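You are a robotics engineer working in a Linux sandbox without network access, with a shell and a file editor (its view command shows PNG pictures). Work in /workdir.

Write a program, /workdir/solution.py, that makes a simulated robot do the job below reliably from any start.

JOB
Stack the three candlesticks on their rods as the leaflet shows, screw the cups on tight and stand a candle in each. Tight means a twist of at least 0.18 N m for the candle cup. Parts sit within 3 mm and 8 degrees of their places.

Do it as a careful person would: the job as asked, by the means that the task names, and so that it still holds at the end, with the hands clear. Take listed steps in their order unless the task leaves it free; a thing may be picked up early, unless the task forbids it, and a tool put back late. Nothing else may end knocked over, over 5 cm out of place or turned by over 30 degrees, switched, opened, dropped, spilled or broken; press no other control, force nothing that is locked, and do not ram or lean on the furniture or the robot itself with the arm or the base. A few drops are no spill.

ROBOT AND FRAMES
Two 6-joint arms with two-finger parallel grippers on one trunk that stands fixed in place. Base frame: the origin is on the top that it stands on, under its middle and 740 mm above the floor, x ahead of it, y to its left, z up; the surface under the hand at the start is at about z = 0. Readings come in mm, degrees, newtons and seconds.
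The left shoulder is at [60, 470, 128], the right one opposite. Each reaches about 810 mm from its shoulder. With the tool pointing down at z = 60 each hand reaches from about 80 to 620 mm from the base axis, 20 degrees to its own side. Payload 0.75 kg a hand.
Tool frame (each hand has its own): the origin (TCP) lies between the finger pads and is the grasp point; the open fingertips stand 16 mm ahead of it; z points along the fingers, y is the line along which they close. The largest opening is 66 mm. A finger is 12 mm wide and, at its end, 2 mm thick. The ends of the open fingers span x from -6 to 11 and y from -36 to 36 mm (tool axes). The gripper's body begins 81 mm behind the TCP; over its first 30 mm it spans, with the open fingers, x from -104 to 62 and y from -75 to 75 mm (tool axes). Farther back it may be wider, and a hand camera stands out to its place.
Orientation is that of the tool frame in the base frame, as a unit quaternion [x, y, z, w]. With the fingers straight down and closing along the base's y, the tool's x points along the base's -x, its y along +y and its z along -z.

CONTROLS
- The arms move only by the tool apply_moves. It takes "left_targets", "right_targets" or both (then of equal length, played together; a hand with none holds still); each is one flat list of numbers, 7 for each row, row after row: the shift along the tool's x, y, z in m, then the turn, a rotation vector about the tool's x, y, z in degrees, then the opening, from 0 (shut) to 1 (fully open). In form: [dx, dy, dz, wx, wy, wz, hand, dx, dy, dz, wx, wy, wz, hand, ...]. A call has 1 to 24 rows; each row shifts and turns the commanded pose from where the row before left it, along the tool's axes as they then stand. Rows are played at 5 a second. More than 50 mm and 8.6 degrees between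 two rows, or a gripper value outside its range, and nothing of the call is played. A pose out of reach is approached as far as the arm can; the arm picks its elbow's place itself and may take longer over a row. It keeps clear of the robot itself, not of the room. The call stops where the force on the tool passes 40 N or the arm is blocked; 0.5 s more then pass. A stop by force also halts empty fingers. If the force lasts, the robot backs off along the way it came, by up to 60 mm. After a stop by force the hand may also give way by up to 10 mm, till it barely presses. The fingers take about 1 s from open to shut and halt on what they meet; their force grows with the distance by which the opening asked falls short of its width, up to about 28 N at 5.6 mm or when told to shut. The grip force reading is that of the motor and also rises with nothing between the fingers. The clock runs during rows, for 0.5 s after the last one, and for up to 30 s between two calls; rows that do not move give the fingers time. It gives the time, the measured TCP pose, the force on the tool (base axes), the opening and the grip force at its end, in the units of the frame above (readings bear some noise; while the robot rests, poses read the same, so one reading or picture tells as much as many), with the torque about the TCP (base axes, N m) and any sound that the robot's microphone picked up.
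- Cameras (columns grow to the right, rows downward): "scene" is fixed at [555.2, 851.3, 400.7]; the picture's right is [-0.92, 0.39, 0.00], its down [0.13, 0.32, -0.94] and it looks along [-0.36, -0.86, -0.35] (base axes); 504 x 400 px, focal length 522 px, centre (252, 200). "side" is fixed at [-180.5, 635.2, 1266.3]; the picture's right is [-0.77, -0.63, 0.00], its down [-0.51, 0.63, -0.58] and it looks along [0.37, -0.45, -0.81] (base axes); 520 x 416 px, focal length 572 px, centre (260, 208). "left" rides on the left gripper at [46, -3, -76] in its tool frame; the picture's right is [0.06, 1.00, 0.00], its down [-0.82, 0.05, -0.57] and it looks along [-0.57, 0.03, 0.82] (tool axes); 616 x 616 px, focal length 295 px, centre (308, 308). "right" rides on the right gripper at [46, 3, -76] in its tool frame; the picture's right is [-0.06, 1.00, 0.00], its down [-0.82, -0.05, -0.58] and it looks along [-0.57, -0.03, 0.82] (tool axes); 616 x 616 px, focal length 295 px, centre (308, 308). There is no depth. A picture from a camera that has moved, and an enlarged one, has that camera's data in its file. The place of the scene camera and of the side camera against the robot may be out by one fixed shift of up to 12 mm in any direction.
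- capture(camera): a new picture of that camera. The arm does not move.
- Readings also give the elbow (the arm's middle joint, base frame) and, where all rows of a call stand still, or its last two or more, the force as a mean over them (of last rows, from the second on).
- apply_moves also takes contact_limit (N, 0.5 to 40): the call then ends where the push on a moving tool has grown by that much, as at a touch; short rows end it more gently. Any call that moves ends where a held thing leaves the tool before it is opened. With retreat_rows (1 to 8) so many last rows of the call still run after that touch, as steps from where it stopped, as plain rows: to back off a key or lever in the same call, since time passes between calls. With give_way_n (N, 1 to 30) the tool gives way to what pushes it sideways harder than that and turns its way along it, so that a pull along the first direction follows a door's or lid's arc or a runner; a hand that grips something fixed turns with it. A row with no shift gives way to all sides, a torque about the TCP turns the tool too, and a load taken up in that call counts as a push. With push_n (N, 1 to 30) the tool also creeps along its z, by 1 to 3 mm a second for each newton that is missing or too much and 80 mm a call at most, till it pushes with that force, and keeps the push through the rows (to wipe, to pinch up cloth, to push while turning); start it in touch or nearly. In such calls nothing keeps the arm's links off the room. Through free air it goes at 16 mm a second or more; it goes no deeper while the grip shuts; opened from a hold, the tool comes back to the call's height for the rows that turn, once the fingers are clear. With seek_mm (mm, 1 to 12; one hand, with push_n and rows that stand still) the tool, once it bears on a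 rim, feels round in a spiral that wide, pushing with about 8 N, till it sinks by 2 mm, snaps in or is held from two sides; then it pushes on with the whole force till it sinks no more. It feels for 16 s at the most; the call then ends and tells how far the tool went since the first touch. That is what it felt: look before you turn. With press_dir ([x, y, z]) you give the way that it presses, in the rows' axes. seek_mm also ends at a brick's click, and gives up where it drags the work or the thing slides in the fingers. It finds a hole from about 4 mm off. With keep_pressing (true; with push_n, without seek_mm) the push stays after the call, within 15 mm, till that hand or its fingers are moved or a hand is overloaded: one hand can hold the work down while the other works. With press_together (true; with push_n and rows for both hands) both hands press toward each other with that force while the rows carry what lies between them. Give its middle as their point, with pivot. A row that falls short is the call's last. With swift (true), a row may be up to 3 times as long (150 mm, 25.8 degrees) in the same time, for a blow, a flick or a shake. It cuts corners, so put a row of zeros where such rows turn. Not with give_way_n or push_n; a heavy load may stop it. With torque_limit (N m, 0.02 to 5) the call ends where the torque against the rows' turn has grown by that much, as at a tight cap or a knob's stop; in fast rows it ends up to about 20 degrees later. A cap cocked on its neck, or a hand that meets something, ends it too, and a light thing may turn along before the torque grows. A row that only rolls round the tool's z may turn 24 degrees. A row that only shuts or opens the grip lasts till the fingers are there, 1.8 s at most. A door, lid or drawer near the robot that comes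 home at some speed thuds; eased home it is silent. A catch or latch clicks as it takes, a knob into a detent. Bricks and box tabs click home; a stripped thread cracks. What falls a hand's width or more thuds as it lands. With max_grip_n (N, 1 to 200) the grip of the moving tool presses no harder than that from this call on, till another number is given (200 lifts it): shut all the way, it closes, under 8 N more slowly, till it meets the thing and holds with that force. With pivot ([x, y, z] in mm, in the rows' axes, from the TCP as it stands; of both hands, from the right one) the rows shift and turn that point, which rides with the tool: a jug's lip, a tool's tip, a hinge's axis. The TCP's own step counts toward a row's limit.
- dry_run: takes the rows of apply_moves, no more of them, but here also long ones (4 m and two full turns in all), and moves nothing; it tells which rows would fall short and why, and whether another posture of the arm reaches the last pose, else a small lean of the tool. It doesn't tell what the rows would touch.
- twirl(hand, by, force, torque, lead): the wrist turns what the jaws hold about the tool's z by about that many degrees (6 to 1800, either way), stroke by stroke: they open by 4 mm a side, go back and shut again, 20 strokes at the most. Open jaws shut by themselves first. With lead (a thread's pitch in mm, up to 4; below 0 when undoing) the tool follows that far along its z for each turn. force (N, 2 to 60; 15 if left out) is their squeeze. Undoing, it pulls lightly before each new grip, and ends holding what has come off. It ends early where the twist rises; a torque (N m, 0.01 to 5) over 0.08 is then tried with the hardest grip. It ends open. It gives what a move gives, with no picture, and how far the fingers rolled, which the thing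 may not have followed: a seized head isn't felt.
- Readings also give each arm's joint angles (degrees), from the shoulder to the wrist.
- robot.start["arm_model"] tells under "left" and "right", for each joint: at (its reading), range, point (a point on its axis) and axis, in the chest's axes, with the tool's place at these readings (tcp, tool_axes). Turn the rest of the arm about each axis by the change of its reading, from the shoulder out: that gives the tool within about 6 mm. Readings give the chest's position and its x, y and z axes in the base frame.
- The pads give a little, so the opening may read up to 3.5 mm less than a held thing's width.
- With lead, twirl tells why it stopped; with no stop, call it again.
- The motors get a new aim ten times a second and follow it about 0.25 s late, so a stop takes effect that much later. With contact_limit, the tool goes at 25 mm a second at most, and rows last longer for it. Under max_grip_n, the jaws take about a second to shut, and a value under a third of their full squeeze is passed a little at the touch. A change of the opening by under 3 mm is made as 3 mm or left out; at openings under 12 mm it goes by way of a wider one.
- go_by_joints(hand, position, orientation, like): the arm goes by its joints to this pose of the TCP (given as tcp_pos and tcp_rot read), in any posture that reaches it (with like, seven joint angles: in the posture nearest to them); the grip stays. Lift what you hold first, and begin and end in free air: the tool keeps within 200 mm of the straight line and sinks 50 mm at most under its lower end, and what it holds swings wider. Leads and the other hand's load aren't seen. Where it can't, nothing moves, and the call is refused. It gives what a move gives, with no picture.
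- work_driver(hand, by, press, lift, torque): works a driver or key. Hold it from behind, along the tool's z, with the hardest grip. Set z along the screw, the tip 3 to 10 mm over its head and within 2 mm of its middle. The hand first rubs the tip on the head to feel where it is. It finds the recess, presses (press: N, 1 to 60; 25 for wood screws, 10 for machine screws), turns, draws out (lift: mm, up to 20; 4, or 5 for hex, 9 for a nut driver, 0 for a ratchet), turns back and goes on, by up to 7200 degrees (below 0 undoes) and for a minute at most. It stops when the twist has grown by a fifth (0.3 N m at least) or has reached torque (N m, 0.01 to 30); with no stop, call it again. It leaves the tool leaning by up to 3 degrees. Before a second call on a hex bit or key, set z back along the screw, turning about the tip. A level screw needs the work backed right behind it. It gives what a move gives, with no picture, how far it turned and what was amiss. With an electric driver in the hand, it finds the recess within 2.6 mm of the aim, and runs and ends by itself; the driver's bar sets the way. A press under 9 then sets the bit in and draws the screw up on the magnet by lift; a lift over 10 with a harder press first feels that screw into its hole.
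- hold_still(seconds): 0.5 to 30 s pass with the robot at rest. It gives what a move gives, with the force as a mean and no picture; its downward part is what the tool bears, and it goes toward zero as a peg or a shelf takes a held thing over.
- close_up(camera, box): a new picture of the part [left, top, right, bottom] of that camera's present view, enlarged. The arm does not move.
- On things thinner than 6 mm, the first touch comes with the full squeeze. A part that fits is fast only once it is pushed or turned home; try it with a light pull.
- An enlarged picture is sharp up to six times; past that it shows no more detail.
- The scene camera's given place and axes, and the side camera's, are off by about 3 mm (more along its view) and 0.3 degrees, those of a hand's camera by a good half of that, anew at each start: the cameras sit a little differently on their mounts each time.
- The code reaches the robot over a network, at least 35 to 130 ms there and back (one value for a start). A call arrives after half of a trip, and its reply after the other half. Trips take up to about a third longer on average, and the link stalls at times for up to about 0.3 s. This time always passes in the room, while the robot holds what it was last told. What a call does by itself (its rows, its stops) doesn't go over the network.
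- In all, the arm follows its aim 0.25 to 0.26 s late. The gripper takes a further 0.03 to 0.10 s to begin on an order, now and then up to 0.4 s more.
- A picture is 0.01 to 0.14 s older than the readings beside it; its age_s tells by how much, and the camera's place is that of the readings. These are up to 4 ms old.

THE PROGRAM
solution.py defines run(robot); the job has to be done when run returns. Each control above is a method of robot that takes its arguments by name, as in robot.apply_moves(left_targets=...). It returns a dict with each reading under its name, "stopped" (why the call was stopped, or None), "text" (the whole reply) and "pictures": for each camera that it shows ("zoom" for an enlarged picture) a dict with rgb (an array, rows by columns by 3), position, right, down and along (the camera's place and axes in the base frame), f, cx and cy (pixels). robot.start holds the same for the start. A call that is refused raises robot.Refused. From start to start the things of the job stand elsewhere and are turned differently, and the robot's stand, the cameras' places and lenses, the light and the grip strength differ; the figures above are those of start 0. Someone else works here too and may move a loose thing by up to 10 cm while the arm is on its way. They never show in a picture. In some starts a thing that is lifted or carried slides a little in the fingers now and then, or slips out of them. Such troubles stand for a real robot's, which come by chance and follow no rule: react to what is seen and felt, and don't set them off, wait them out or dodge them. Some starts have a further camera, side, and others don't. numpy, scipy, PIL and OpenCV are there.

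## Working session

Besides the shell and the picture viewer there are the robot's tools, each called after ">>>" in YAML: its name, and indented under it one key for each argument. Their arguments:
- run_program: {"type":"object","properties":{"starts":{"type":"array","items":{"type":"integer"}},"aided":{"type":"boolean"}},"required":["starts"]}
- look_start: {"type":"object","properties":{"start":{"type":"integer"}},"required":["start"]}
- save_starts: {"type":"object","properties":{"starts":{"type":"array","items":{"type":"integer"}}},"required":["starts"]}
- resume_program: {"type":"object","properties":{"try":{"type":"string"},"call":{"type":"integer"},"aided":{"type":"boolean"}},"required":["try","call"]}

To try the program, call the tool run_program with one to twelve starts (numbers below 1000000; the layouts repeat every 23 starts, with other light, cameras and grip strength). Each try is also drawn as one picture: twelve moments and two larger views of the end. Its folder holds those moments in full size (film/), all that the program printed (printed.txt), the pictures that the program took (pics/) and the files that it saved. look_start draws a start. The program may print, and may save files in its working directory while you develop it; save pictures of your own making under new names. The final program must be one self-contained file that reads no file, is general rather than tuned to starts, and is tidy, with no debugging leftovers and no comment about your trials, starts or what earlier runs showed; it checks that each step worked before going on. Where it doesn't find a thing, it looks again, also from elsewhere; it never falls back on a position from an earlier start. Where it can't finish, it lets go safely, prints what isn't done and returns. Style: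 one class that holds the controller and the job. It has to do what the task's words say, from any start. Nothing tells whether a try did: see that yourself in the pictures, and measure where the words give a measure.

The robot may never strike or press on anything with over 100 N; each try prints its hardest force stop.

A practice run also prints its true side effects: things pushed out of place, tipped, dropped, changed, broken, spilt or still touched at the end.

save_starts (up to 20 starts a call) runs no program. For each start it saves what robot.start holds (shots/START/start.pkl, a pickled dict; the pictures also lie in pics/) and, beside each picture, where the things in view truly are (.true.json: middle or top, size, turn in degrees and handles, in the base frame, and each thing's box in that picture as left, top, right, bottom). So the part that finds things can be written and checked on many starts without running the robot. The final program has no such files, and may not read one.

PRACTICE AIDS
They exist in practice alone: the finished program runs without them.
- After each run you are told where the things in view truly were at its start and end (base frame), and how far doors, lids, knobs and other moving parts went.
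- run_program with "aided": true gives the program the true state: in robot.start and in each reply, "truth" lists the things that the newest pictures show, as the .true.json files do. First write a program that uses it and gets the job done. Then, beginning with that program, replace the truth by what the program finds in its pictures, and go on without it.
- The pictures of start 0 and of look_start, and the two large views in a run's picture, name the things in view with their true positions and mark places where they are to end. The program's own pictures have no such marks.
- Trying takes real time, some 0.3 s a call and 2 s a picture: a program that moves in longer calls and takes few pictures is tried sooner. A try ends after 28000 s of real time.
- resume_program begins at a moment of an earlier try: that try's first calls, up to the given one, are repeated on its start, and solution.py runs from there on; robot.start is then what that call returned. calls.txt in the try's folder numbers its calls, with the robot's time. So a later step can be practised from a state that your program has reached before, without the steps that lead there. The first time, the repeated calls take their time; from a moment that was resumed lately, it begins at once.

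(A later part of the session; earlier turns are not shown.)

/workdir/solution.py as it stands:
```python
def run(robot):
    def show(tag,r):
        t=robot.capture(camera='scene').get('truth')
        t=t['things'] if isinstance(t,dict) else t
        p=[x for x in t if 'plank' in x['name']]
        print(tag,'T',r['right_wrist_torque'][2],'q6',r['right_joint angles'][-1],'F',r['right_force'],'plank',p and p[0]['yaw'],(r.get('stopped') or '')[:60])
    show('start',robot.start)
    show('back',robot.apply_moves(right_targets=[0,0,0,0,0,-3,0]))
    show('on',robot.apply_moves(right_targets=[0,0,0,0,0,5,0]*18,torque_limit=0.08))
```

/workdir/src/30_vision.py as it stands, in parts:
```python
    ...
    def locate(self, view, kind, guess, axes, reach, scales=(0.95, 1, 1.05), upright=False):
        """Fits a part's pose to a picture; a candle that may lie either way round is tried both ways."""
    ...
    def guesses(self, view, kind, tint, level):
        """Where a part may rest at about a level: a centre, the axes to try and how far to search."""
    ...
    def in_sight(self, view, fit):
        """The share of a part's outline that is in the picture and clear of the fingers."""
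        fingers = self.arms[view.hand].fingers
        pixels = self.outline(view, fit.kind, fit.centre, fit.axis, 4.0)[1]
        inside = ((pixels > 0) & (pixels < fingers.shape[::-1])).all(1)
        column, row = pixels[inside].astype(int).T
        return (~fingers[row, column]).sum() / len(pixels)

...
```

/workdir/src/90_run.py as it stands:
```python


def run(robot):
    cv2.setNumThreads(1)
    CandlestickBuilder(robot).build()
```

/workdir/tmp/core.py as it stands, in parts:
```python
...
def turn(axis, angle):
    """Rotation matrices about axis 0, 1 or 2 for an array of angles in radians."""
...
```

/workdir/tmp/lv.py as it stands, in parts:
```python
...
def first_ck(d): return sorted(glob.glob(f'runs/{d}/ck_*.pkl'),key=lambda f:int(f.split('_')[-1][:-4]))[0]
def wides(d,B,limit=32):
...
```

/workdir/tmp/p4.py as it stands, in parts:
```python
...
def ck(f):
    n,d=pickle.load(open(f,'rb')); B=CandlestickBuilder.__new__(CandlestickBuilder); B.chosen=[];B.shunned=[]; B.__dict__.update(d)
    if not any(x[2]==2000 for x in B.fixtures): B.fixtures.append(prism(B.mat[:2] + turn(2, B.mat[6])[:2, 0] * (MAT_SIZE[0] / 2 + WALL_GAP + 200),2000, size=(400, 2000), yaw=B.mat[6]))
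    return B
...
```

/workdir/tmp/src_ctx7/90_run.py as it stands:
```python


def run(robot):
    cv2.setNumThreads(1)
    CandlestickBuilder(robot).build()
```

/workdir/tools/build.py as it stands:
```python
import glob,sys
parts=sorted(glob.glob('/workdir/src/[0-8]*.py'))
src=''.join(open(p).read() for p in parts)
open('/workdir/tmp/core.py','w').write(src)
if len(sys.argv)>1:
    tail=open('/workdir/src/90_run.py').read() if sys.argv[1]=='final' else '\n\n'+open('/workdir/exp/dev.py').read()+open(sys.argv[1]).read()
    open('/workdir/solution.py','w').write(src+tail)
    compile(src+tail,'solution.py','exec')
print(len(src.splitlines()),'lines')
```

```bash
cd /workdir && cat tmp/cand.py && cat exp/e12.py && cat exp/dev.py && cat exp/full.py && cat tmp/q1.py tmp/q2.py tmp/ed.py
```

```text
import sys; sys.path.insert(0,'/workdir/tmp')
from q1 import *
import glob,os,json,re
TRUE=[('037_start135',(121,-359,11),(-1,.3,0)),('032_start112',(121,-359,11),(-1,.3,0)),('037_start135',(275,-516,11),(0,-1,0)),('037_start136',(218,-561,11),(0,-1,0)),
 ('032_start100',(120,-338,11),(-1,0,0)),('032_start98',(118,-317,11),(-1,0,0)),('032_start105',(198,-565,11),(0,-1,0)),('037_start153',(247,-523,11),(0,-1,0)),('037_start152',(228,-519,11),(0,-1,0))]
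FALSE=[('037_start136',(538,-184,22)),('034_start130',(538,-93,14)),('037_start135',(535,-145,22)),('037_start135',(166,-146,24)),('032_start112',(164,-236,21)),('037_start136',(309,607,17))]
def views(name,p,n=8):
    d='/workdir/runs/'+name; out=[]
    for f in sorted(glob.glob(d+'/pics/*zoom.png'),key=lambda f:int(os.path.basename(f).split('_')[0])):
        j=json.load(open(f[:-4]+'.json')); A=np.array([j['right'],j['down'],j['along']]); e=np.array(j['position']); s=A@(np.array(p)-e)
        u=s[:2]/s[2]*j['f']+[j['cx'],j['cy']]
        if s[2]>0 and (abs(u-308)<130).all() and 90<616/j['f']*s[2]<190:
            l,_,r=np.linalg.svd(A)
            v=Record(hand='right' if p[1]<0 else 'left',rgb=cv2.imread(f)[:,:,::-1].copy(),f=j['f'],middle=np.array([j['cx'],j['cy']]),eye=e,axes=l@r,name=name[-3:]+':'+os.path.basename(f)[:-9])
            ray=CandlestickBuilder.ray(v,np.array([308.,308])); v.guess=e+ray*s[2]; out.append(v)
    return out[:n]
def first(name): return ck(sorted(glob.glob('/workdir/runs/'+name+'/ck_*.pkl'),key=lambda f:int(re.findall(r'\d+',f)[-1]))[0])
def tile(B,v,s,txt):
    im=v.rgb.copy(); px=B.outline(v,s.kind,s.centre,s.axis,3)[1]
    for p in px: cv2.circle(im,tuple(int(x) for x in p),4,(0,80,255),-1)
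    im=cv2.resize(im,(190,190),interpolation=cv2.INTER_AREA)
    for i,t in enumerate(txt): cv2.putText(im,t,(2,12+14*i),0,.42,(255,0,255),1,cv2.LINE_AA)
    return im[:,:,::-1]
if __name__=='__main__':
    ims=[]
    for name,p,*a in TRUE+FALSE:
        B=first(name)
        for v in views(name,p,7 if a and p[0]==121 else 4):
            s=B.locate(v,'candle',v.guess,ring(45),22,(0.97,1.02))
            ok='F' if not a else '+' if s.axis@a[0]>.8 else '-' if s.axis@a[0]<-.8 else '?'
            ims.append(tile(B,v,s,[v.name+' '+ok,'%.2f c%.2f e%.2f'%(s.score,s.colour,getattr(s,'ends',0))]))
    ims+=[ims[0]*0]*(-len(ims)%10); cv2.imwrite('/workdir/tmp/m.png',np.vstack([np.hstack(ims[i:i+10]) for i in range(0,len(ims),10)]))
def run(robot):
    A=CandlestickBuilder(robot); t0=time.time(); F=open('log.txt','w',buffering=1); out=[]
    for h in SIDE: A.sync(h)
    for h in SIDE: A.drive(h,[A.lookout(h,*PARKING)])
    h='left'; S=SHOULDER[h]*[1,1,0]
    def ok(p,R,away,gap):
        P=np.array([p+away*50+UP*110,p+away*25+UP*20,p+away*6,p])
        q=A.angles(h,P,np.array([R]*4)); Q=np.vstack([np.linspace(A.arms[h].command,q[0],8),q[1:]])
        P,RR=A.links(h,Q)[2:]; back=np.swapaxes(RR[:-1],1,2)
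        rows=np.c_[np.einsum('nij,nj->ni',back,np.diff(P,axis=0))/1000,Rotation.from_matrix(back@RR[1:]).as_rotvec(degrees=True),np.full(len(back),gap/66)]
        t=robot.dry_run(**{h+'_targets':rows.ravel().tolist()})['text']
        return 'fall short' not in t,t
    def edge(az,z,tilt,head,flip,gap,roll=0):
        away=turn(2,np.radians(az))[:,0]
        R=facing_down(az+head,-tilt)@turn(2,np.radians(180*flip+roll-2*flip))
        lo,hi=95,175
        while hi-lo>0.7:
            m=(lo+hi)/2
            if ok(S+away*m+UP*z,R,away,gap)[0]: hi=m
            else: lo=m
        out.append((az,z,tilt,head,flip,gap,roll,hi)); return hi
    def row(tag,vals): F.write(str(tag)+' '+' '.join('%.0f'%v for v in vals)+'\n')
    for gap in (42,0,66):
        A.set_gap(h,gap); A.set_gap(h,gap)
        for flip in (0,1):
            row(('gap',gap,'flip',flip,'tilts 0,15,30,40,50,60,75'),[edge(-9,16,t,0,flip,gap) for t in (0,15,30,40,50,60,75)])
    gap=42; A.set_gap(h,gap); A.set_gap(h,gap)
    for t in (30,45):
        row(('tilt',t,'z 6,16,26,36,50,70,90'),[edge(-9,z,t,0,0,gap) for z in (6,16,26,36,50,70,90)])
        row(('tilt',t,'head -45..45'),[edge(-9,16,t,hd,0,gap) for hd in range(-45,46,15)])
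        row(('tilt',t,'az -60..60'),[edge(az,16,t,0,0,gap) for az in range(-60,61,15)])
        row(('tilt',t,'roll -45..45'),[edge(-9,16,t,0,0,gap,r) for r in range(-45,46,15)])
    F.write(ok(S+[110,0,16],facing_down(0,-45),np.array([1.,0,0]),42)[1]+'\n')
    pickle.dump(out,open('probe.pkl','wb')); print(time.time()-t0)
import pickle,time,os,json,traceback
np.set_printoptions(precision=1,suppress=True,linewidth=220)
VERBOSE=0
class Proxy:
    def __init__(s,robot): s.r=robot; s.n=0; s.start=robot.start; s.Refused=robot.Refused; s.log=None
    def __getattr__(s,name):
        f=getattr(s.r,name)
        def call(**k):
            s.n+=1
            try: r=f(**k)
            except s.Refused as e: s.log('REFUSED',name,str(e)[:200]); raise
            if 'out of reach' in r['text']: s.log('SHORT',[l for l in r['text'].splitlines() if 'out of reach' in l][0][40:200])
            if r.get('stopped'): s.log('STOP',name,r['stopped'].split('; the comm')[0][:200])
            for l in r['text'].splitlines():
                if name in('apply_moves','go_by_joints') and not l.startswith(('left_','right_','chest','clock','stopped')) and 'out of reach' not in l and 'allow a turn' not in l and 'so far' not in l: s.log('TEXT',l[:150])
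            return r
        return call
def harness(robot,ck=None):
    cv2.setNumThreads(1)
    P=Proxy(robot); F=open('log.txt','w',buffering=1); tiles=[]; t0=time.time()
    def log(*a):
        F.write('%d '%P.n+' '.join('%.2f'%x if isinstance(x,(float,np.floating)) else str(x) for x in a)+'\n')
    P.log=log
    if ck:
        B=CandlestickBuilder.__new__(CandlestickBuilder); P.n,d=pickle.load(open(ck,'rb')); B.lost=[]; B.rods_known=True; B.chosen=[]; B.shunned=[]; B.__dict__.update(d); B.robot=P; B.state=robot.start; [vars(x).setdefault('loose',False) for r in B.rods for x in r.stack]
    else: B=CandlestickBuilder(P)
    B.log=log
    def wrap(name,before=None,after=None):
        f=getattr(B,name,None)
        if f is None: return
        def g(*a,**k):
            if before: before(*a,**k)
            try: r=f(*a,**k)
            except RuntimeError as e:
                if not getattr(e,'told',0): e.told=1; log('SETBACK',name,e)
                raise
            if after: after(r,*a,**k)
            return r
        setattr(B,name,g)
    last={}
    wrap('locate',after=lambda r,*a,**k:last.update(fit=r))
    def insp(r,hand,kind,guess,*a,**k):
        s=last.pop('fit',None)
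        if s is None: return log('  inspect',kind,'out of view')
        log('  inspect',kind,'OK' if r else 'REJECTED','sc',s.score,'col',s.colour,'at',s.centre,'d',s.centre-guess,'tilt %.1f'%angle_between(s.axis,UP))
        v=s.view; size=220; px=B.outline(v,s.kind,s.centre,s.axis,2 if kind=='rod' else 3)[1]; u=(px.min(0)+px.max(0))/2; k=size/2/max(np.abs(px-u).max()*1.3,16)
        im=cv2.resize(cv2.warpAffine(v.rgb,np.array([[2*k,0,size-2*k*(u[0]-.5)-.5],[0,2*k,size-2*k*(u[1]-.5)-.5]]),(2*size,2*size)),(size,size),interpolation=cv2.INTER_AREA)
        for p in (px-u)*k+size/2-.5: cv2.circle(im,tuple(int(x*16) for x in p),10,(0,80,255) if r else (255,0,0),-1,cv2.LINE_AA,4)
        cv2.putText(im,'%d %s %.2f'%(P.n,kind,s.score),(2,12),0,.45,(255,0,255),1,cv2.LINE_AA); os.makedirs('tiles',exist_ok=True); cv2.imwrite('tiles/%04d.jpg'%P.n,im[:,:,::-1])
    wrap('inspect',before=lambda *a,**k:last.pop('fit',0),after=insp)
    def save(*a,**k):
        d={k:v for k,v in vars(B).items() if not callable(v) and k not in('robot','state','groups')}; d['groups']=[]
        pickle.dump((P.n,d),open('ck_%d.pkl'%P.n,'wb'))
    wrap('move_one',before=lambda kind,rods:(save(),log('MOVE',kind,'t=%.0f real=%.0f cpu=%.0f'%(B.state['clock'],time.time()-t0,time.process_time()))))
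    wrap('pick',before=lambda h,p,t:log('pick',h,p.kind,p.centre,p.axis,'tilt',t),after=lambda r,h,p,t:log('  gap',B.finger_gap(h)))
    def ml(r,h):
        l=B.arms[h].load; log('  load',l.centre,'t %.1f y %.1f'%(np.degrees(np.arctan2(-l.axis[0],-l.axis[2])),np.degrees(l.axis[1])))
    wrap('measure_load',after=ml)
    wrap('set_down',before=lambda h,c,a:log('set_down',h,c,a))
    wrap('line_up',after=lambda r,h,rod:log('  lined',r[0],'off',B.load_centre(h)-r[0]))
    wrap('lower',after=lambda r,h,s,d,R,**k:log('  lower',d,'sunk',r,'off',B.load_centre(h)-s,'F',np.array(B.state[h+'_force'])))
    wrap('search',before=lambda kinds,near=None,**k:[q for q in kinds if B.missing(q)>0] and log('search',[q for q in kinds if B.missing(q)>0],near))
    wrap('adopt',after=lambda r,s:log('  adopt',r.kind,r.centre,r.axis,getattr(s,'support',''),[round(float(x.score),2) for x in getattr(s,'sightings',[])] or getattr(s,'score','')))
    wrap('measure_rods',after=lambda r:log('rods',[x.tip for x in B.rods]))
    wrap('plan_drag',after=lambda r,o:(save(),log('DRAG',r[0] and r[0].tip,r[1],r[2][:,:2].ravel())))
    wrap('find_rods',after=lambda r:log('rods',[x.tip for x in B.rods]))
    for n in('lose','find_rods','move_one','put_aside','draw_plank','put_on','screw_on','check_seat','look_again','recover','go','survey','tighten'): wrap(n)
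    wrap('screw_on_again',before=lambda r:log('AGAIN',r.tip))
    def mp(r,views):
        st=np.full((len(views),*PLAN_SHAPE,3),255,np.uint8); n=0
        for l,v in zip(st,views):
            im,c=B.flatten(v,v.rgb,20); l[c]=im[c]; n=n+c
        st.sort(0); B.planim=np.take_along_axis(st,(n//2)[None,...,None],0)[0].copy()
    def drawmap(*a):
        im=B.__dict__.pop('planim')
        for pr in [*B.obstacles(),B.mat]:
            pr=pr.copy(); pr[2]=999; im[abs(distances(np.dstack([B.cells,0*B.cells[...,0]]),pr)[...,0])<1.3]=(0,0,255)
        cv2.imwrite('map.png',im.transpose(1,0,2)[::-1,::-1,::-1])
    wrap('map_table',after=mp); wrap('survey',after=drawmap)
    def ln(r,h,p,R=None,*a,**k):
        if VERBOSE: log('     line miss',B.tool(h)[0]-p,'trim',B.arms[h].trim,B.arms[h].heading.astype(int),'F',np.array(B.state[h+'_force']))
    wrap('line',after=ln)
    wrap('twist',before=lambda h,*a,**k:last.update(p0=B.tool(h)[0]),after=lambda r,h,a,sp,**k:log('  twist to %.0f'%np.degrees(B.joints(h)[5]),k.get('torque_limit',''),'T',B.state[h+'_wrist_torque'][2],'gap',B.finger_gap(h),'moved',B.tool(h)[0]-last.get('p0',0)))
    def gm(r,h,goal):
        m=B.tool(h)[0]-B.pose(h,goal)[0]
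        if np.linalg.norm(m)>9: log('  GOMISS',m)
    wrap('go',after=gm)
    def cm(r,h,p,R,hs,*a,**k):
        m=B.tool(h)[0]-p-B.way_out(h,p,R)*hs[-1]
        if np.linalg.norm(m)>4 and not a: log('  CLOSEMISS',m)
    wrap('close_in',after=cm)
    B.save=save
    return B
def run(robot):
    B=harness(robot)
    try: B.build()
    except Exception as e: B.log(traceback.format_exc()); print(repr(e))
    B.log('END t=%.0f cpu=%.0f rss=%d'%(B.state['clock'],time.process_time(),__import__('resource').getrusage(0).ru_maxrss/1024)); B.save()
import sys,pickle; sys.path.insert(0,'/workdir/tmp')
from core import *
np.set_printoptions(precision=1,suppress=True,linewidth=200)
def ck(p):
    B=CandlestickBuilder.__new__(CandlestickBuilder); n,d=pickle.load(open(p,'rb')); B.__dict__.update(d); return B
if __name__=='__main__':
  for n in (469,484,1360):
    B=ck('runs/032_start112/ck_%d.pkl'%n)
    a=B.arms['right']; print(n,np.degrees(a.aim),[x for x in B.links('right',a.aim)[:3]])
  print(np.array(B.fixtures)); print(B.mat)
import sys; sys.path.insert(0,'/workdir/tmp')
from q1 import *
import glob,re
for d in sorted(glob.glob('/workdir/runs/03[47]_start*'))+['/workdir/runs/032_start%d'%s for s in (93,98,100,105,110,112)]:
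    cks=sorted(glob.glob(d+'/ck_*.pkl'),key=lambda f:int(re.findall(r'\d+',f)[-1]))
    B=ck(cks[0]); s=int(d.split('start')[1]); B.shunned=[]; B.permits=lambda w:True
    for r in B.rods: r.stack=[]
    m0=B.mat.copy()
    for p in B.parts:
        e=distances(p.centre*[1,1,0],m0+[0,0,900,0,0,0,0,0])[0]
        if -5<e<RADIUS[p.kind]+25:
            out=[]
            for g in (0,3,5):
                B.mat=m0+[0,0,0,0,g,g,0,0]; c=B.picking_costs(p)
                k=min(c,key=c.get) if c else None; c2={k:v for k,v in c.items() if 0<=k[1]<=30}
                out.append('%s:%.0f/%.0f'%(k and k[1],c.get(k,999),min(c2.values(),default=999)))
            B.mat=m0
            if out[0]!=out[2] and float(out[2].split('/')[1])>float(out[0].split('/')[1])+2 or float(out[2].split(':')[1].split('/')[0])>25: print('L%d'%(s%23),s,p.kind,p.centre,p.axis,'edge %.0f'%e,out)
def sub(f,a,b,n=1):
    f=f if '/' in f else [x for x in __import__('glob').glob('/workdir/src/'+f+'*.py')][0]
    s=open(f).read(); assert s.count(a)>=1,(f,a); open(f,'w').write(s.replace(a,b) if n==0 else s.replace(a,b,n))
def cut(f,a,b,new):
    f=f if '/' in f else [x for x in __import__('glob').glob('/workdir/src/'+f+'*.py')][0]
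    s=open(f).read(); i=s.index(a); j=s.index(b,i) if b else len(s); open(f,'w').write(s[:i]+new+s[j:])
```

```bash
cd /workdir && export OMP_NUM_THREADS=1 && python3 tools/build.py && time python3 tmp/cand.py && cat runs/03[56]_start*/log.txt | head -60
```

```text
1935 lines
802 MOVE cup t=1116 real=0 cpu=1
802 pick right cup [ 351.7 -447.7   26. ] [0. 0. 1.] tilt 0
805   inspect cup OK sc 0.46 col 0.70 at [ 352.  -447.9   25.4] d [ 0.3 -0.2 -0.6] tilt 0.4
811   inspect cup OK sc 0.44 col 0.85 at [ 351.5 -448.9   74.6] d [ 0.3  0.1 -0.3] tilt 0.6
811   load [ 0.4 -0.2 13. ] t 0.1 y 0.4
811   gap 30.80
812       PLANK ([312.0, -31.0, 97.0], -91.0, 0) q6 -9.7 tcp [350.5 -38.3 225.8] F [-14.8 -21.1 -12.8] T -0.02 gap 30.80
813   inspect cup OK sc 0.44 col 0.87 at [350.4 -38.7 212.8] d [-0.1 -0.  -0.1] tilt 0.1
813   load [ 0.5 -0.2 13. ] t 0.1 y 0.3
814   inspect rod OK sc 0.42 col 1.00 at [316.4 -34.2 188.1] d [-1.3 -1.3  3.1] tilt 0.0
815       PLANK ([312.0, -31.0, 97.0], -91.0, 0) q6 -6.2 tcp [316.5 -34.  225.5] F [15.1 24.6 10.1] T 0.09 gap 30.80
816       PLANK ([312.0, -31.0, 97.0], -91.0, 0) q6 -6.1 tcp [316.  -32.9 223.3] F [14.3 22.8  9.9] T 0.05 gap 30.80
817       PLANK ([312.0, -31.0, 97.0], -91.0, 0) q6 -6.1 tcp [316.1 -32.5 220.2] F [12.7 22.1  9.6] T 0.04 gap 30.80
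817   lined [316.1 -33.1 202. ] off [-0.1  0.1  5.2]
818       PLANK ([312.0, -31.0, 97.0], -91.0, 0) q6 -5.9 tcp [316.1 -32.5 209.8] F [13.9 22.2 10.6] T 0.04 gap 30.80
820       PLANK ([311.0, -32.0, 97.0], -92.0, 0) q6 165.5 tcp [315.4 -33.3 209.3] F [ -2.7  -5.2 -11.5] T 0.05 gap 30.40
820   twist to 165 0.08 T 0.05 gap 30.40 moved [-0.7 -0.8 -0.5]
821   inspect cup OK sc 0.41 col 0.88 at [315.5 -32.8 196.4] d [-0. -0.  0.] tilt 0.6
821   load [ 0.4 -0.2 13. ] t 0.1 y 0.5
822       PLANK ([311.0, -32.0, 97.0], -92.0, 0) q6 165.4 tcp [315.4 -33.3 209.3] F [11.5 20.1 13.1] T -0.08 gap 30.40
823       PLANK ([311.0, -32.0, 97.0], -92.0, 0) q6 165.2 tcp [315.3 -33.6 209.4] F [ 1.2  2.  -0.2] T -0.02 gap 55.50
824       PLANK ([311.0, -32.0, 97.0], -92.0, 0) q6 -163.3 tcp [315.3 -34.5 209.4] F [-3.2 -4.  -3. ] T -0.06 gap 55.50
824   twist to -163  T -0.06 gap 55.50 moved [-0.  -0.9 -0. ]
825   inspect cup OK sc 0.43 col 0.80 at [315.6 -33.1 196. ] d [ 0.1 -0.4 -0.4] tilt 0.0
826       PLANK ([311.0, -32.0, 97.0], -92.0, 0) q6 -163.6 tcp [315.4 -33.5 209.5] F [ -8.1 -16.4  -6.4] T 0.04 gap 55.50
827       PLANK ([311.0, -32.0, 97.0], -92.0, 0) q6 -163.6 tcp [315.4 -33.3 209.6] F [ -8.1 -14.7  -5.1] T 0.02 gap 55.50
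828       PLANK ([311.0, -32.0, 97.0], -92.0, 0) q6 -163.7 tcp [315.4 -33.2 209.6] F [ -6.5 -12.2  -6.3] T -0.01 gap 55.50
829       PLANK ([311.0, -32.0, 97.0], -92.0, 0) q6 -163.7 tcp [315.2 -33.4 208.5] F [-11.4 -20.7  -4.5] T 0.03 gap 30.40
830       PLANK ([311.0, -32.0, 97.0], -92.0, 0) q6 -164.0 tcp [315.2 -33.7 208.4] F [11.  19.3 17.2] T -0.08 gap 30.40
832       PLANK ([310.0, -33.0, 97.0], -92.0, 0) q6 165.6 tcp [314.2 -34.5 207.5] F [ 7.5 12.5 12.3] T 0.07 gap 30.40
832   twist to 166 0.08 T 0.07 gap 30.40 moved [-0.9 -0.8 -0.9]
833       PLANK ([310.0, -33.0, 97.0], -92.0, 0) q6 165.8 tcp [314.1 -34.5 207.5] F [11.6 18.9 11.9] T -0.07 gap 30.40
834       PLANK ([310.0, -33.0, 97.0], -92.0, 0) q6 165.5 tcp [314.5 -34.9 207.6] F [4.7 7.3 2.4] T -0.04 gap 56.20
835       PLANK ([310.0, -33.0, 97.0], -92.0, 0) q6 -163.0 tcp [313.9 -36.  210. ] F [ -9.5 -16.4  -8.7] T -0.03 gap 56.20
835   twist to -163  T -0.03 gap 56.20 moved [-0.5 -1.1  2.4]
836   inspect cup OK sc 0.45 col 0.82 at [314.4 -34.3 194.6] d [-1.2 -1.2 -1.4] tilt 0.0
837       PLANK ([310.0, -33.0, 97.0], -92.0, 0) q6 -163.6 tcp [315.  -35.2 207.5] F [-12.9 -20.5 -10. ] T -0.04 gap 56.20
838       PLANK ([310.0, -33.0, 97.0], -92.0, 0) q6 -162.9 tcp [313.8 -34.3 207.8] F [ -9.1 -16.2  -8. ] T 0.04 gap 56.20
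839       PLANK ([310.0, -33.0, 97.0], -92.0, 0) q6 -163.4 tcp [313.5 -34.3 208.7] F [-12.1 -20.5 -10.5] T -0.01 gap 56.20
840       PLANK ([310.0, -33.0, 97.0], -92.0, 0) q6 -163.4 tcp [314.  -34.  208.4] F [-11.9 -20.  -10.1] T 0.03 gap 56.20
841       PLANK ([310.0, -33.0, 97.0], -92.0, 0) q6 -163.6 tcp [314.4 -34.1 208.6] F [-3.  -3.4  1.3] T -0.06 gap 30.40
842       PLANK ([310.0, -33.0, 97.0], -92.0, 0) q6 -163.6 tcp [314.4 -34.2 208.5] F [10.  18.5 15.4] T -0.01 gap 30.40
844       PLANK ([310.0, -33.0, 97.0], -92.0, 0) q6 165.2 tcp [314.4 -34.4 206.8] F [3.1 5.2 6.4] T 0.08 gap 30.40
844   twist to 165 0.08 T 0.08 gap 30.40 moved [ 0.  -0.2 -1.7]
845       PLANK ([310.0, -33.0, 97.0], -92.0, 0) q6 165.0 tcp [314.1 -34.5 206.7] F [ 9.9 16.8 12.9] T -0.04 gap 30.40
846       PLANK ([310.0, -33.0, 97.0], -92.0, 0) q6 165.0 tcp [314.1 -34.6 206.8] F [ 0.2 -0.3 -1.2] T 0.02 gap 56.20
847       PLANK ([310.0, -33.0, 97.0], -92.0, 0) q6 -163.0 tcp [314.5 -35.2 206.1] F [ 8.  13.3  6.5] T -0.03 gap 56.20
847   twist to -163  T -0.03 gap 56.20 moved [ 0.4 -0.6 -0.7]
848   inspect cup OK sc 0.45 col 0.79 at [314.2 -34.7 194.5] d [-0.2 -0.4 -0. ] tilt 0.0
849       PLANK ([310.0, -33.0, 97.0], -92.0, 0) q6 -163.6 tcp [313.1 -35.1 208. ] F [-11.1 -20.4 -10.6] T -0.01 gap 56.20
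850       PLANK ([310.0, -33.0, 97.0], -92.0, 0) q6 -163.6 tcp [314.1 -35.3 208. ] F [-12.3 -19.4 -10.3] T -0.03 gap 56.20
851       PLANK ([310.0, -33.0, 97.0], -92.0, 0) q6 -163.6 tcp [314.5 -35.  208.1] F [ -7.1 -13.3  -6.3] T -0.03 gap 56.20
852       PLANK ([310.0, -33.0, 97.0], -92.0, 0) q6 -163.7 tcp [314.2 -34.8 208.4] F [-12.  -19.8  -2.3] T -0.02 gap 30.40
853       PLANK ([310.0, -33.0, 97.0], -92.0, 0) q6 -164.1 tcp [314.  -35.1 208.3] F [10.6 19.3 15.6] T -0.06 gap 30.40
855       PLANK ([309.0, -35.0, 97.0], -92.0, 0) q6 165.3 tcp [313.2 -36.4 206.5] F [3.3 5.3 8.3] T 0.04 gap 30.40
855   twist to 165 0.08 T 0.04 gap 30.40 moved [-0.8 -1.3 -1.8]
856       PLANK ([309.0, -35.0, 97.0], -92.0, 0) q6 165.3 tcp [313.2 -36.3 206.5] F [10.1 18.  11.4] T -0.06 gap 30.40
857       PLANK ([309.0, -35.0, 97.0], -92.0, 0) q6 165.0 tcp [313.2 -36.2 205.8] F [ 7.7 13.5  7.2] T -0.07 gap 56.20
858       PLANK ([309.0, -35.0, 97.0], -92.0, 0) q6 -162.9 tcp [313.  -36.4 203.5] F [10.  15.7  7.1] T -0.02 gap 56.20
858   twist to -163  T -0.02 gap 56.20 moved [-0.2 -0.2 -2.3]
real	0m14.618s
user	0m13.593s
sys	0m0.935s
```

View /workdir/tmp/m.png

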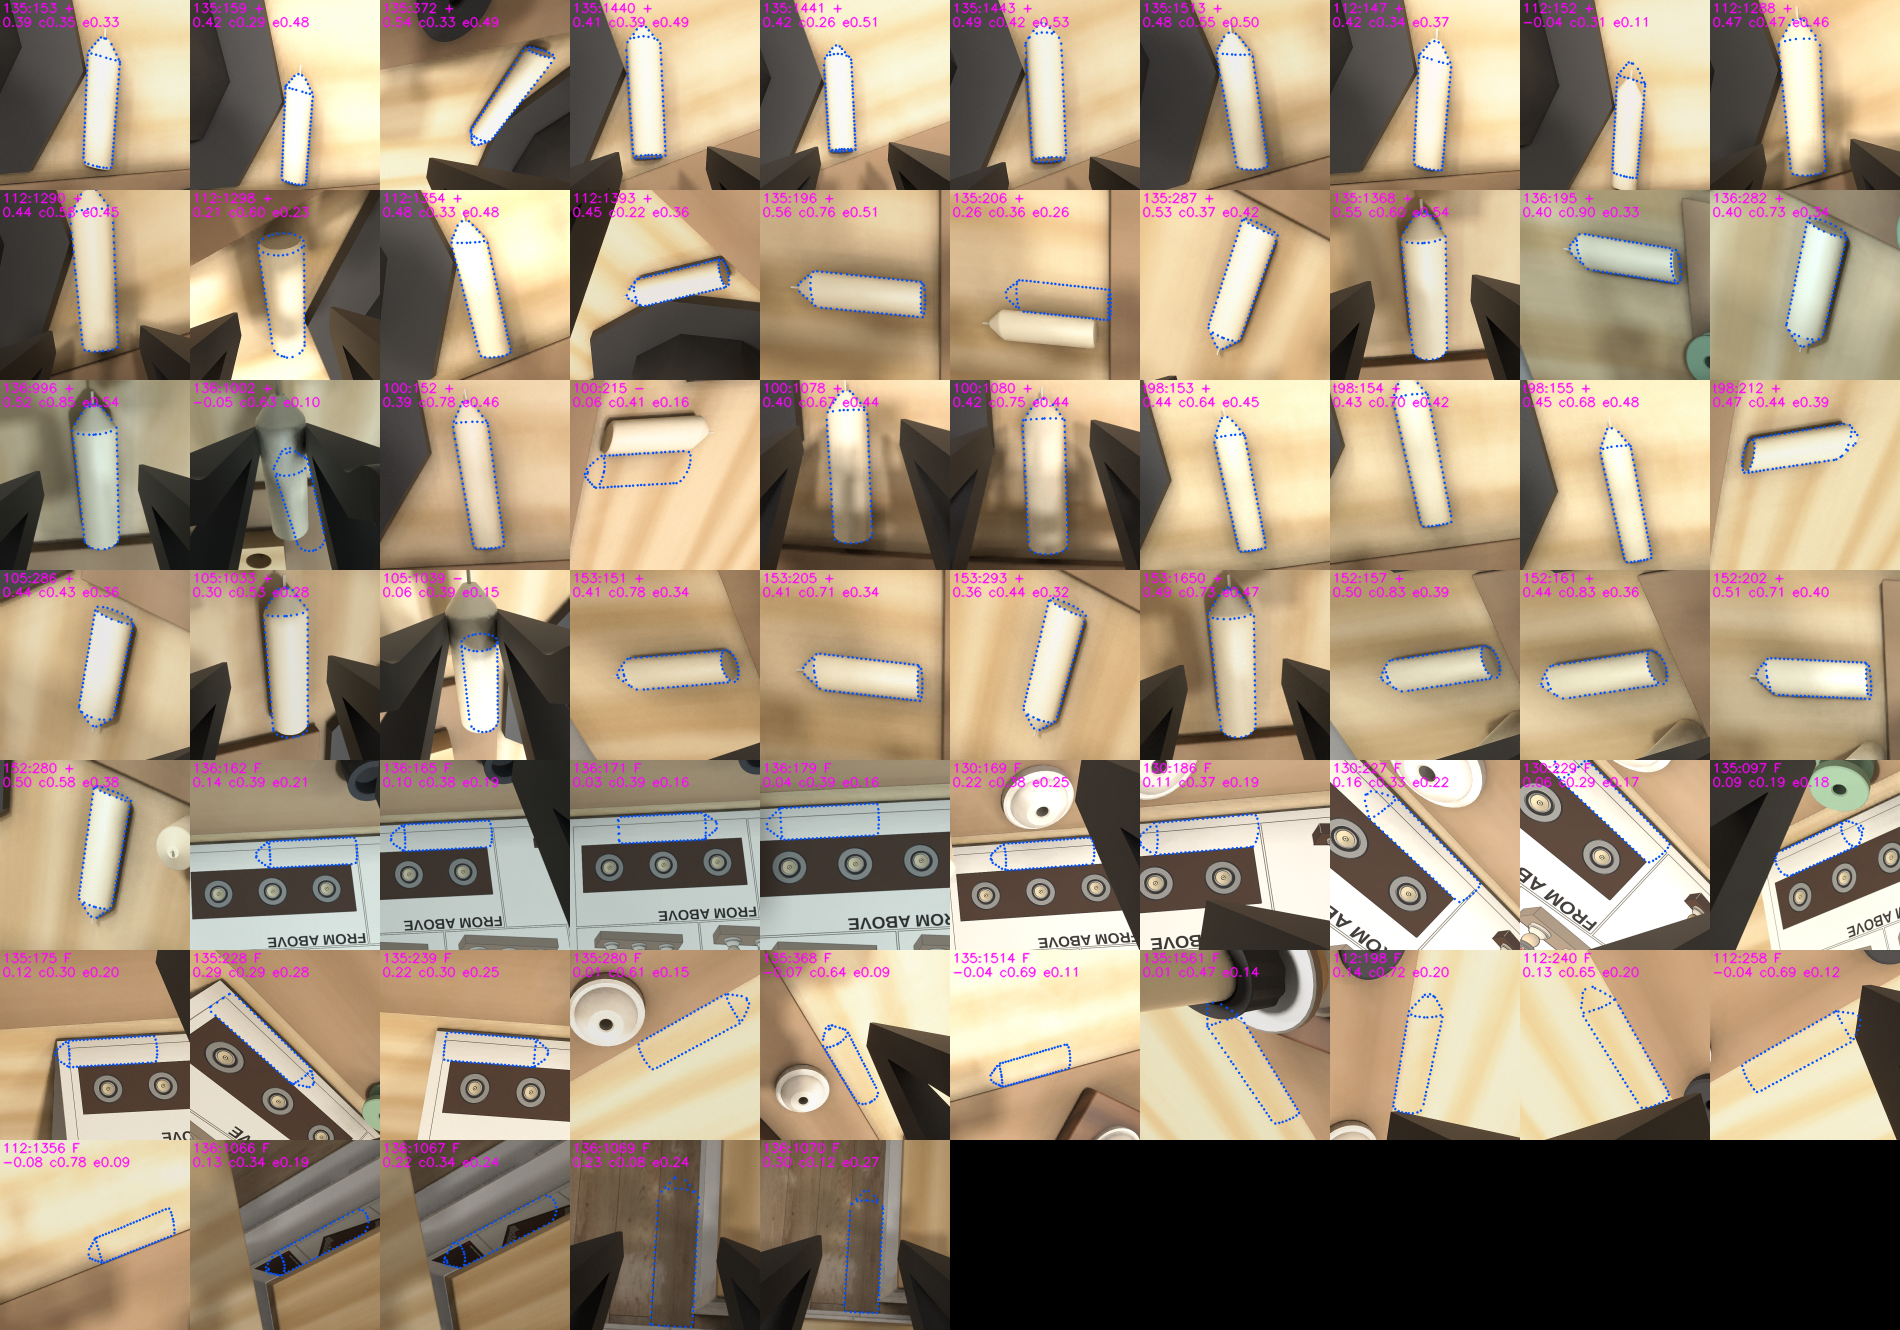

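```bash
cd /workdir && cat tmp/lv.py && cat tools/brief.sh && grep -n "small bead" runs/037_start153/log.txt | head -40; grep -c . runs/037_start153/log.txt
```

```text
from p4 import *
import json
def first_ck(d): return sorted(glob.glob(f'runs/{d}/ck_*.pkl'),key=lambda f:int(f.split('_')[-1][:-4]))[0]
def wides(d,B,limit=32):
    out=[]
    for f in sorted(glob.glob(f'runs/{d}/pics/*.png'),key=lambda f:int(os.path.basename(f).split('_')[0])):
        n,h=os.path.basename(f)[:-4].split('_')[:2]
        if h not in SIDE or int(n)==0: continue
        j=json.load(open(f[:-4]+'.json')); arm=B.arms[h]; A=np.array([j['right'],j['down'],j['along']])
        u,_,vt=np.linalg.svd(A.T@arm.gaze); R=u@vt; p=np.array(j['position'])-R@arm.eye
        out.append(B.register(Record(hand=h,q=B.angles(h,p,R),rgb=cv2.imread(f)[:,:,::-1].copy(),f=j['f'],middle=np.array([j['cx'],j['cy']]),n=n)))
        if len(out)==limit: break
    return out
grep -v "line miss" runs/$1/log.txt | cut -c1-150 | grep "lined\|lower\|pick \|set_down\|SOUND\|STOP\|SHORT\|search\|REJ\|MOVE\|SETB\|REFU\|TWIRL" | awk '{printf "%s%s", ($2=="MOVE"?"\n":" |"), $0}' | sed 's/  */ /g; s/real=[0-9]* cpu=[0-9]*//; s/\[ /[/g; s/ \]/]/g; s/ F \[[^]]*\]//g; s/\[0. 0. 1.\]//' | cut -c1-${2:-400}; echo
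15:268   adopt small bead [191.1 448.3  12.5] [0. 0. 1.] 1.22 [0.5, 0.57, 0.51, 0.54]
166:564 MOVE small bead t=720 real=845 cpu=93
167:564 pick left small bead [191.2 449.1  10.4] [0. 0. 1.] tilt -40
168:567   inspect small bead OK sc 0.57 col 0.82 at [188.6 450.1   9.6] d [-2.7  1.  -0.8] tilt 0.3
172:573 MOVE small bead t=735 real=858 cpu=93
173:573 pick left small bead [188.6 450.1   9.6] [0. 0. 1.] tilt -40
174:575   inspect small bead OK sc 0.57 col 0.81 at [188.5 449.7   9.2] d [-0.1 -0.4 -0.4] tilt 0.4
177:581 search ['small bead'] None
178:638   inspect small bead REJECTED sc 0.08 col 0.00 at [300.1  28.8 150.2] d [-5.6 -0.5 -3.3] tilt 13.8
179:641   inspect small bead REJECTED sc 0.10 col 0.00 at [312.1  25.4 145.2] d [ 6.4 -3.9 -8.3] tilt 11.5
180:645   inspect small bead REJECTED sc 0.08 col 0.00 at [315.1  29.3 154.8] d [ 9.4 -0.   1.3] tilt 20.3
181:645 MOVE small bead t=866 real=936 cpu=95
182:645 pick left small bead [188.5 449.7   9.2] [0. 0. 1.] tilt -40
183:648   inspect small bead OK sc 0.55 col 0.82 at [188.3 449.9   9.6] d [-0.2  0.2  0.4] tilt 0.2
186:654 MOVE small bead t=880 real=948 cpu=96
187:654 pick left small bead [188.3 449.9   9.6] [0. 0. 1.] tilt -40
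188:656   inspect small bead OK sc 0.57 col 0.82 at [188.3 449.9   9.4] d [-0.1 -0.1 -0.2] tilt 0.4
191:662 MOVE small bead t=890 real=957 cpu=97
192:662 pick left small bead [188.3 449.9   9.4] [0. 0. 1.] tilt -40
193:664   inspect small bead OK sc 0.55 col 0.80 at [188.6 448.1  10. ] d [ 0.3 -1.8  0.6] tilt 0.6
199:687 search ['small bead'] None
201:744   inspect small bead REJECTED sc 0.08 col 0.00 at [298.9  38.  166.2] d [-6.9  8.7 12.7] tilt 14.5
202:747   inspect small bead REJECTED sc 0.08 col 0.00 at [309.9  22.9 149.3] d [ 4.2 -6.4 -4.2] tilt 1.9
203:751   inspect small bead REJECTED sc 0.05 col 0.00 at [296.4  32.6 134.1] d [ -9.4   3.3 -19.4] tilt 8.8
204:751 MOVE small bead t=1046 real=1055 cpu=99
205:751 pick left small bead [188.6 448.1  10. ] [0. 0. 1.] tilt 40
206:754   inspect small bead OK sc 0.55 col 0.77 at [189.  449.9   9.4] d [ 0.5  1.8 -0.6] tilt 0.8
215:776 MOVE small bead t=1081 real=1080 cpu=100
216:776 pick left small bead [189.  449.9   9.4] [0. 0. 1.] tilt 40
217:780   inspect small bead OK sc 0.58 col 0.80 at [189.5 448.    9.7] d [ 0.5 -1.9  0.4] tilt 0.9
223:803   inspect small bead REJECTED sc 0.05 col 0.00 at [187.2 456.5   8.3] d [-2.3  8.5 -1.4] tilt 11.4
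224:804   inspect small bead REJECTED sc 0.19 col 0.00 at [175.5 450.8  31.2] d [-14.    2.8  21.5] tilt 85.0
225:804 SETBACK lose a small bead was not where it had been
226:804 search ['small bead'] [189.5 448.    9.7]
227:808   adopt small bead [183.8 360.5  18.4] [0. 0. 1.]  0.57
228:808 MOVE small bead t=1129 real=1117 cpu=101
229:808 pick left small bead [183.8 360.5  18.4] [0. 0. 1.] tilt 20
230:811   inspect small bead OK sc 0.57 col 0.83 at [183.9 360.5  18.5] d [0.  0.  0.2] tilt 0.9
231:817   inspect small bead OK sc 0.54 col 0.66 at [204.6 358.7  62.4] d [-0.8  0.   0.9] tilt 1.9
234:819   inspect small bead OK sc 0.45 col 0.63 at [314.9  10.8 204.1] d [-0.1  0.2 -0.1] tilt 0.1
561
```

```bash
cd /workdir && export OMP_NUM_THREADS=1 && cat > tmp/cw.py <<'E'
import sys; sys.path.insert(0,'/workdir/tmp')
from lv import *
T={'037_start135':[(121,-359),(275,-516)],'037_start136':[(218,-561)],'032_start100':[(120,-338)],'032_start98':[(118,-317)],'032_start105':[(198,-565)],'037_start153':[(247,-523)],'037_start152':[(228,-519)]}
for d,ps in T.items():
    B=ck(first_ck(d)); V=[v for v in wides(d,B) if v.hand=='right']
    for p in ps:
        out=[]
        for v in V:
            tint=B.tint(v); best=None
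            for g,axes,reach in B.guesses(v,'candle',tint,MAT_TOP):
                if np.linalg.norm(g[:2]-p)<50:
                    f=B.locate(v,'candle',g,axes,reach,(0.95,1.03))
                    if np.linalg.norm(f.centre[:2]-p)<30 and B.in_sight(v,f)>.8 and f.colour>.2 and(best is None or f.score>best.score): best=f
            if best: out.append('%.2f/e%.2f'%(best.score,best.ends))
        print(d,p,out)
E
time python3 tmp/cw.py; sed -n 166,230p runs/037_start153/log.txt | cut -c1-200
```

```text
037_start135 (121, -359) ['0.19/e0.09', '0.47/e0.52', '0.27/e0.22']
037_start135 (275, -516) ['0.55/e0.51', '0.52/e0.40', '0.59/e0.52', '0.44/e0.32', '0.54/e0.50']
037_start136 (218, -561) ['0.50/e0.39', '0.43/e0.36', '0.52/e0.45', '0.49/e0.36']
032_start100 (120, -338) ['0.46/e0.42', '0.40/e0.31', '0.46/e0.41']
032_start98 (118, -317) ['0.47/e0.42', '0.44/e0.33', '0.47/e0.42']
032_start105 (198, -565) ['0.51/e0.34', '0.49/e0.36', '0.53/e0.37', '0.51/e0.35']
037_start153 (247, -523) ['0.49/e0.42', '0.43/e0.30', '0.50/e0.41', '0.49/e0.38']
037_start152 (228, -519) ['0.30/e0.13', '0.47/e0.32', '0.51/e0.35', '0.32/e0.14']
564 MOVE small bead t=720 real=845 cpu=93
564 pick left small bead [191.2 449.1  10.4] [0. 0. 1.] tilt -40
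567   inspect small bead OK sc 0.57 col 0.82 at [188.6 450.1   9.6] d [-2.7  1.  -0.8] tilt 0.3
570 STOP apply_moves stopped in row 4 (left hand): the force on the tool passed its limit at 41 N (the readings are from after the stop)
573 REFUSED go_by_joints it found no way there; nothing moved
573 SETBACK close_in the left hand met something
573 MOVE small bead t=735 real=858 cpu=93
573 pick left small bead [188.6 450.1   9.6] [0. 0. 1.] tilt -40
575   inspect small bead OK sc 0.57 col 0.81 at [188.5 449.7   9.2] d [-0.1 -0.4 -0.4] tilt 0.4
578 STOP apply_moves stopped in row 4 (left hand): the force on the tool passed its limit at 50 N (the readings are from after the stop)
581 SETBACK close_in the left hand met something
581 search ['small bead'] None
638   inspect small bead REJECTED sc 0.08 col 0.00 at [300.1  28.8 150.2] d [-5.6 -0.5 -3.3] tilt 13.8
641   inspect small bead REJECTED sc 0.10 col 0.00 at [312.1  25.4 145.2] d [ 6.4 -3.9 -8.3] tilt 11.5
645   inspect small bead REJECTED sc 0.08 col 0.00 at [315.1  29.3 154.8] d [ 9.4 -0.   1.3] tilt 20.3
645 MOVE small bead t=866 real=936 cpu=95
645 pick left small bead [188.5 449.7   9.2] [0. 0. 1.] tilt -40
648   inspect small bead OK sc 0.55 col 0.82 at [188.3 449.9   9.6] d [-0.2  0.2  0.4] tilt 0.2
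651 STOP apply_moves stopped in row 3 (left hand): the force on the tool passed its limit at 45 N (the readings are from after the stop)
654 SETBACK close_in the left hand met something
654 MOVE small bead t=880 real=948 cpu=96
654 pick left small bead [188.3 449.9   9.6] [0. 0. 1.] tilt -40
656   inspect small bead OK sc 0.57 col 0.82 at [188.3 449.9   9.4] d [-0.1 -0.1 -0.2] tilt 0.4
659 STOP apply_moves stopped in row 3 (left hand): the force on the tool passed its limit at 50 N (the readings are from after the stop)
662 SETBACK close_in the left hand met something
662 MOVE small bead t=890 real=957 cpu=97
662 pick left small bead [188.3 449.9   9.4] [0. 0. 1.] tilt -40
664   inspect small bead OK sc 0.55 col 0.80 at [188.6 448.1  10. ] d [ 0.3 -1.8  0.6] tilt 0.6
666 SHORT r as the arm can: row 2 (row 2: the arm would meet the robot's body; short by 6.0 mm and 0.0 degrees)
672 SHORT r as the arm can: row 1 (row 1: the arm would meet the robot's body; short by 3.0 mm and 0.0 degrees)
678 SHORT r as the arm can: row 2 (row 2: the arm would meet the robot's body; short by 3.0 mm and 0.0 degrees)
684 STOP apply_moves stopped in row 4 (left hand): the force on the tool passed its limit at 43 N (the readings are from after the stop)
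687 SETBACK close_in the left hand met something
687 search ['small bead'] None
722   GOMISS [ 1.7  0.2 -8.9]
744   inspect small bead REJECTED sc 0.08 col 0.00 at [298.9  38.  166.2] d [-6.9  8.7 12.7] tilt 14.5
747   inspect small bead REJECTED sc 0.08 col 0.00 at [309.9  22.9 149.3] d [ 4.2 -6.4 -4.2] tilt 1.9
751   inspect small bead REJECTED sc 0.05 col 0.00 at [296.4  32.6 134.1] d [ -9.4   3.3 -19.4] tilt 8.8
751 MOVE small bead t=1046 real=1055 cpu=99
751 pick left small bead [188.6 448.1  10. ] [0. 0. 1.] tilt 40
754   inspect small bead OK sc 0.55 col 0.77 at [189.  449.9   9.4] d [ 0.5  1.8 -0.6] tilt 0.8
756 SHORT r as the arm can: row 1 (row 1: the arm would meet the robot's body; short by 4.0 mm and 0.0 degrees)
759 REFUSED go_by_joints it found no way there; nothing moved
761 SHORT r as the arm can: row 3 (row 3: the arm would meet the robot's body; short by 4.0 mm and 0.0 degrees)
764 REFUSED go_by_joints it found no way there; nothing moved
767 SHORT r as the arm can: row 2 (row 2: the arm would meet the robot's body; short by 5.0 mm and 0.0 degrees)
770 REFUSED go_by_joints it found no way there; nothing moved
773 SHORT r as the arm can: row 2 (row 2: the arm would meet the robot's body; short by 3.0 mm and 0.0 degrees)
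776 SETBACK close_in the left hand met something
776 MOVE small bead t=1081 real=1080 cpu=100
776 pick left small bead [189.  449.9   9.4] [0. 0. 1.] tilt 40
780   inspect small bead OK sc 0.58 col 0.80 at [189.5 448.    9.7] d [ 0.5 -1.9  0.4] tilt 0.9
782 SHORT r as the arm can: row 1 (row 1: the arm would meet the robot's body; short by 4.0 mm and 0.0 degrees)
787 SHORT r as the arm can: row 3 (row 3: the arm would meet the robot's body; short by 3.0 mm and 0.0 degrees)
793 SHORT r as the arm can: row 2 (row 2: the arm would meet the robot's body; short by 4.0 mm and 0.0 degrees)
799   CLOSEMISS [13.5  3.3  4.3]
800 STOP apply_moves stopped in row 2 (left hand): the held thing left the tool
803   inspect small bead REJECTED sc 0.05 col 0.00 at [187.2 456.5   8.3] d [-2.3  8.5 -1.4] tilt 11.4
804   inspect small bead REJECTED sc 0.19 col 0.00 at [175.5 450.8  31.2] d [-14.    2.8  21.5] tilt 85.0
804 SETBACK lose a small bead was not where it had been
804 search ['small bead'] [189.5 448.    9.7]
808   adopt small bead [183.8 360.5  18.4] [0. 0. 1.]  0.57
808 MOVE small bead t=1129 real=1117 cpu=101
808 pick left small bead [183.8 360.5  18.4] [0. 0. 1.] tilt 20
811   inspect small bead OK sc 0.57 col 0.83 at [183.9 360.5  18.5] d [0.  0.  0.2] tilt 0.9
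real	0m19.810s
user	0m19.133s
sys	0m0.298s
```

```bash
cd /workdir && export OMP_NUM_THREADS=1 && cat tmp/at.py | head -20; python3 tmp/at.py 037_start153 186,449,10; python3 - <<'E'
import sys; sys.path.insert(0,'/workdir/tmp')
from q1 import *
B=ck('runs/037_start153/ck_564.pkl'); print(B.mat, np.degrees(B.mat[6]))
R=turn(2,B.mat[6])[:2,:2]
for s in [(1,1),(1,-1),(-1,1),(-1,-1)]: print(B.mat[:2]+R@(B.mat[4:6]*s))
for p in B.parts: print(p.kind,p.centre)
E
```

```text
# zoom pictures of a run that look at a point
import sys,glob,os,json,cv2,numpy as np
d='runs/'+sys.argv[1]; p=np.array(eval(sys.argv[2]),float); ims=[]
for f in sorted(glob.glob(d+'/pics/*zoom.png'),key=lambda f:int(os.path.basename(f).split('_')[0])):
    j=json.load(open(f[:-4]+'.json')); s=np.array([j['right'],j['down'],j['along']])@(p-j['position']); im=None
    u=s[:2]/s[2]*j['f']+[j['cx'],j['cy']]
    if s[2]>0 and (abs(u-308)<170).all():
        im=cv2.resize(cv2.imread(f),(300,300),interpolation=cv2.INTER_AREA); cv2.putText(im,os.path.basename(f)[:-9],(2,14),0,.5,(255,0,255),1); ims.append(im)
ims=ims[:12]; ims+=[ims[0]*0]*(-len(ims)%6); cv2.imwrite('tmp/m.png',np.vstack([np.hstack(ims[i:i+6]) for i in range(0,len(ims),6)]))
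[351.1 -16.    9.    0.  450.  175.   -1.6   0. ] -90.40000000000002
[ 523.  -467.2]
[ 173.  -464.7]
[529.3 432.8]
[179.3 435.2]
plate [297.7 172.9  14. ]
cup [391.7 334.7  26.1]
plate [503.1 323.2  14. ]
cup [337.4 -97.4  25.9]
cup [ 379.7 -259.6   26. ]
candle [ 497.2 -230.6   49. ]
plate [ 458.2 -382.7   14.1]
small bead [191.2 449.1  10.4]
candle [ 246.9 -523.3   11.2]
candle [ 123.9 -150.    12.4]
```

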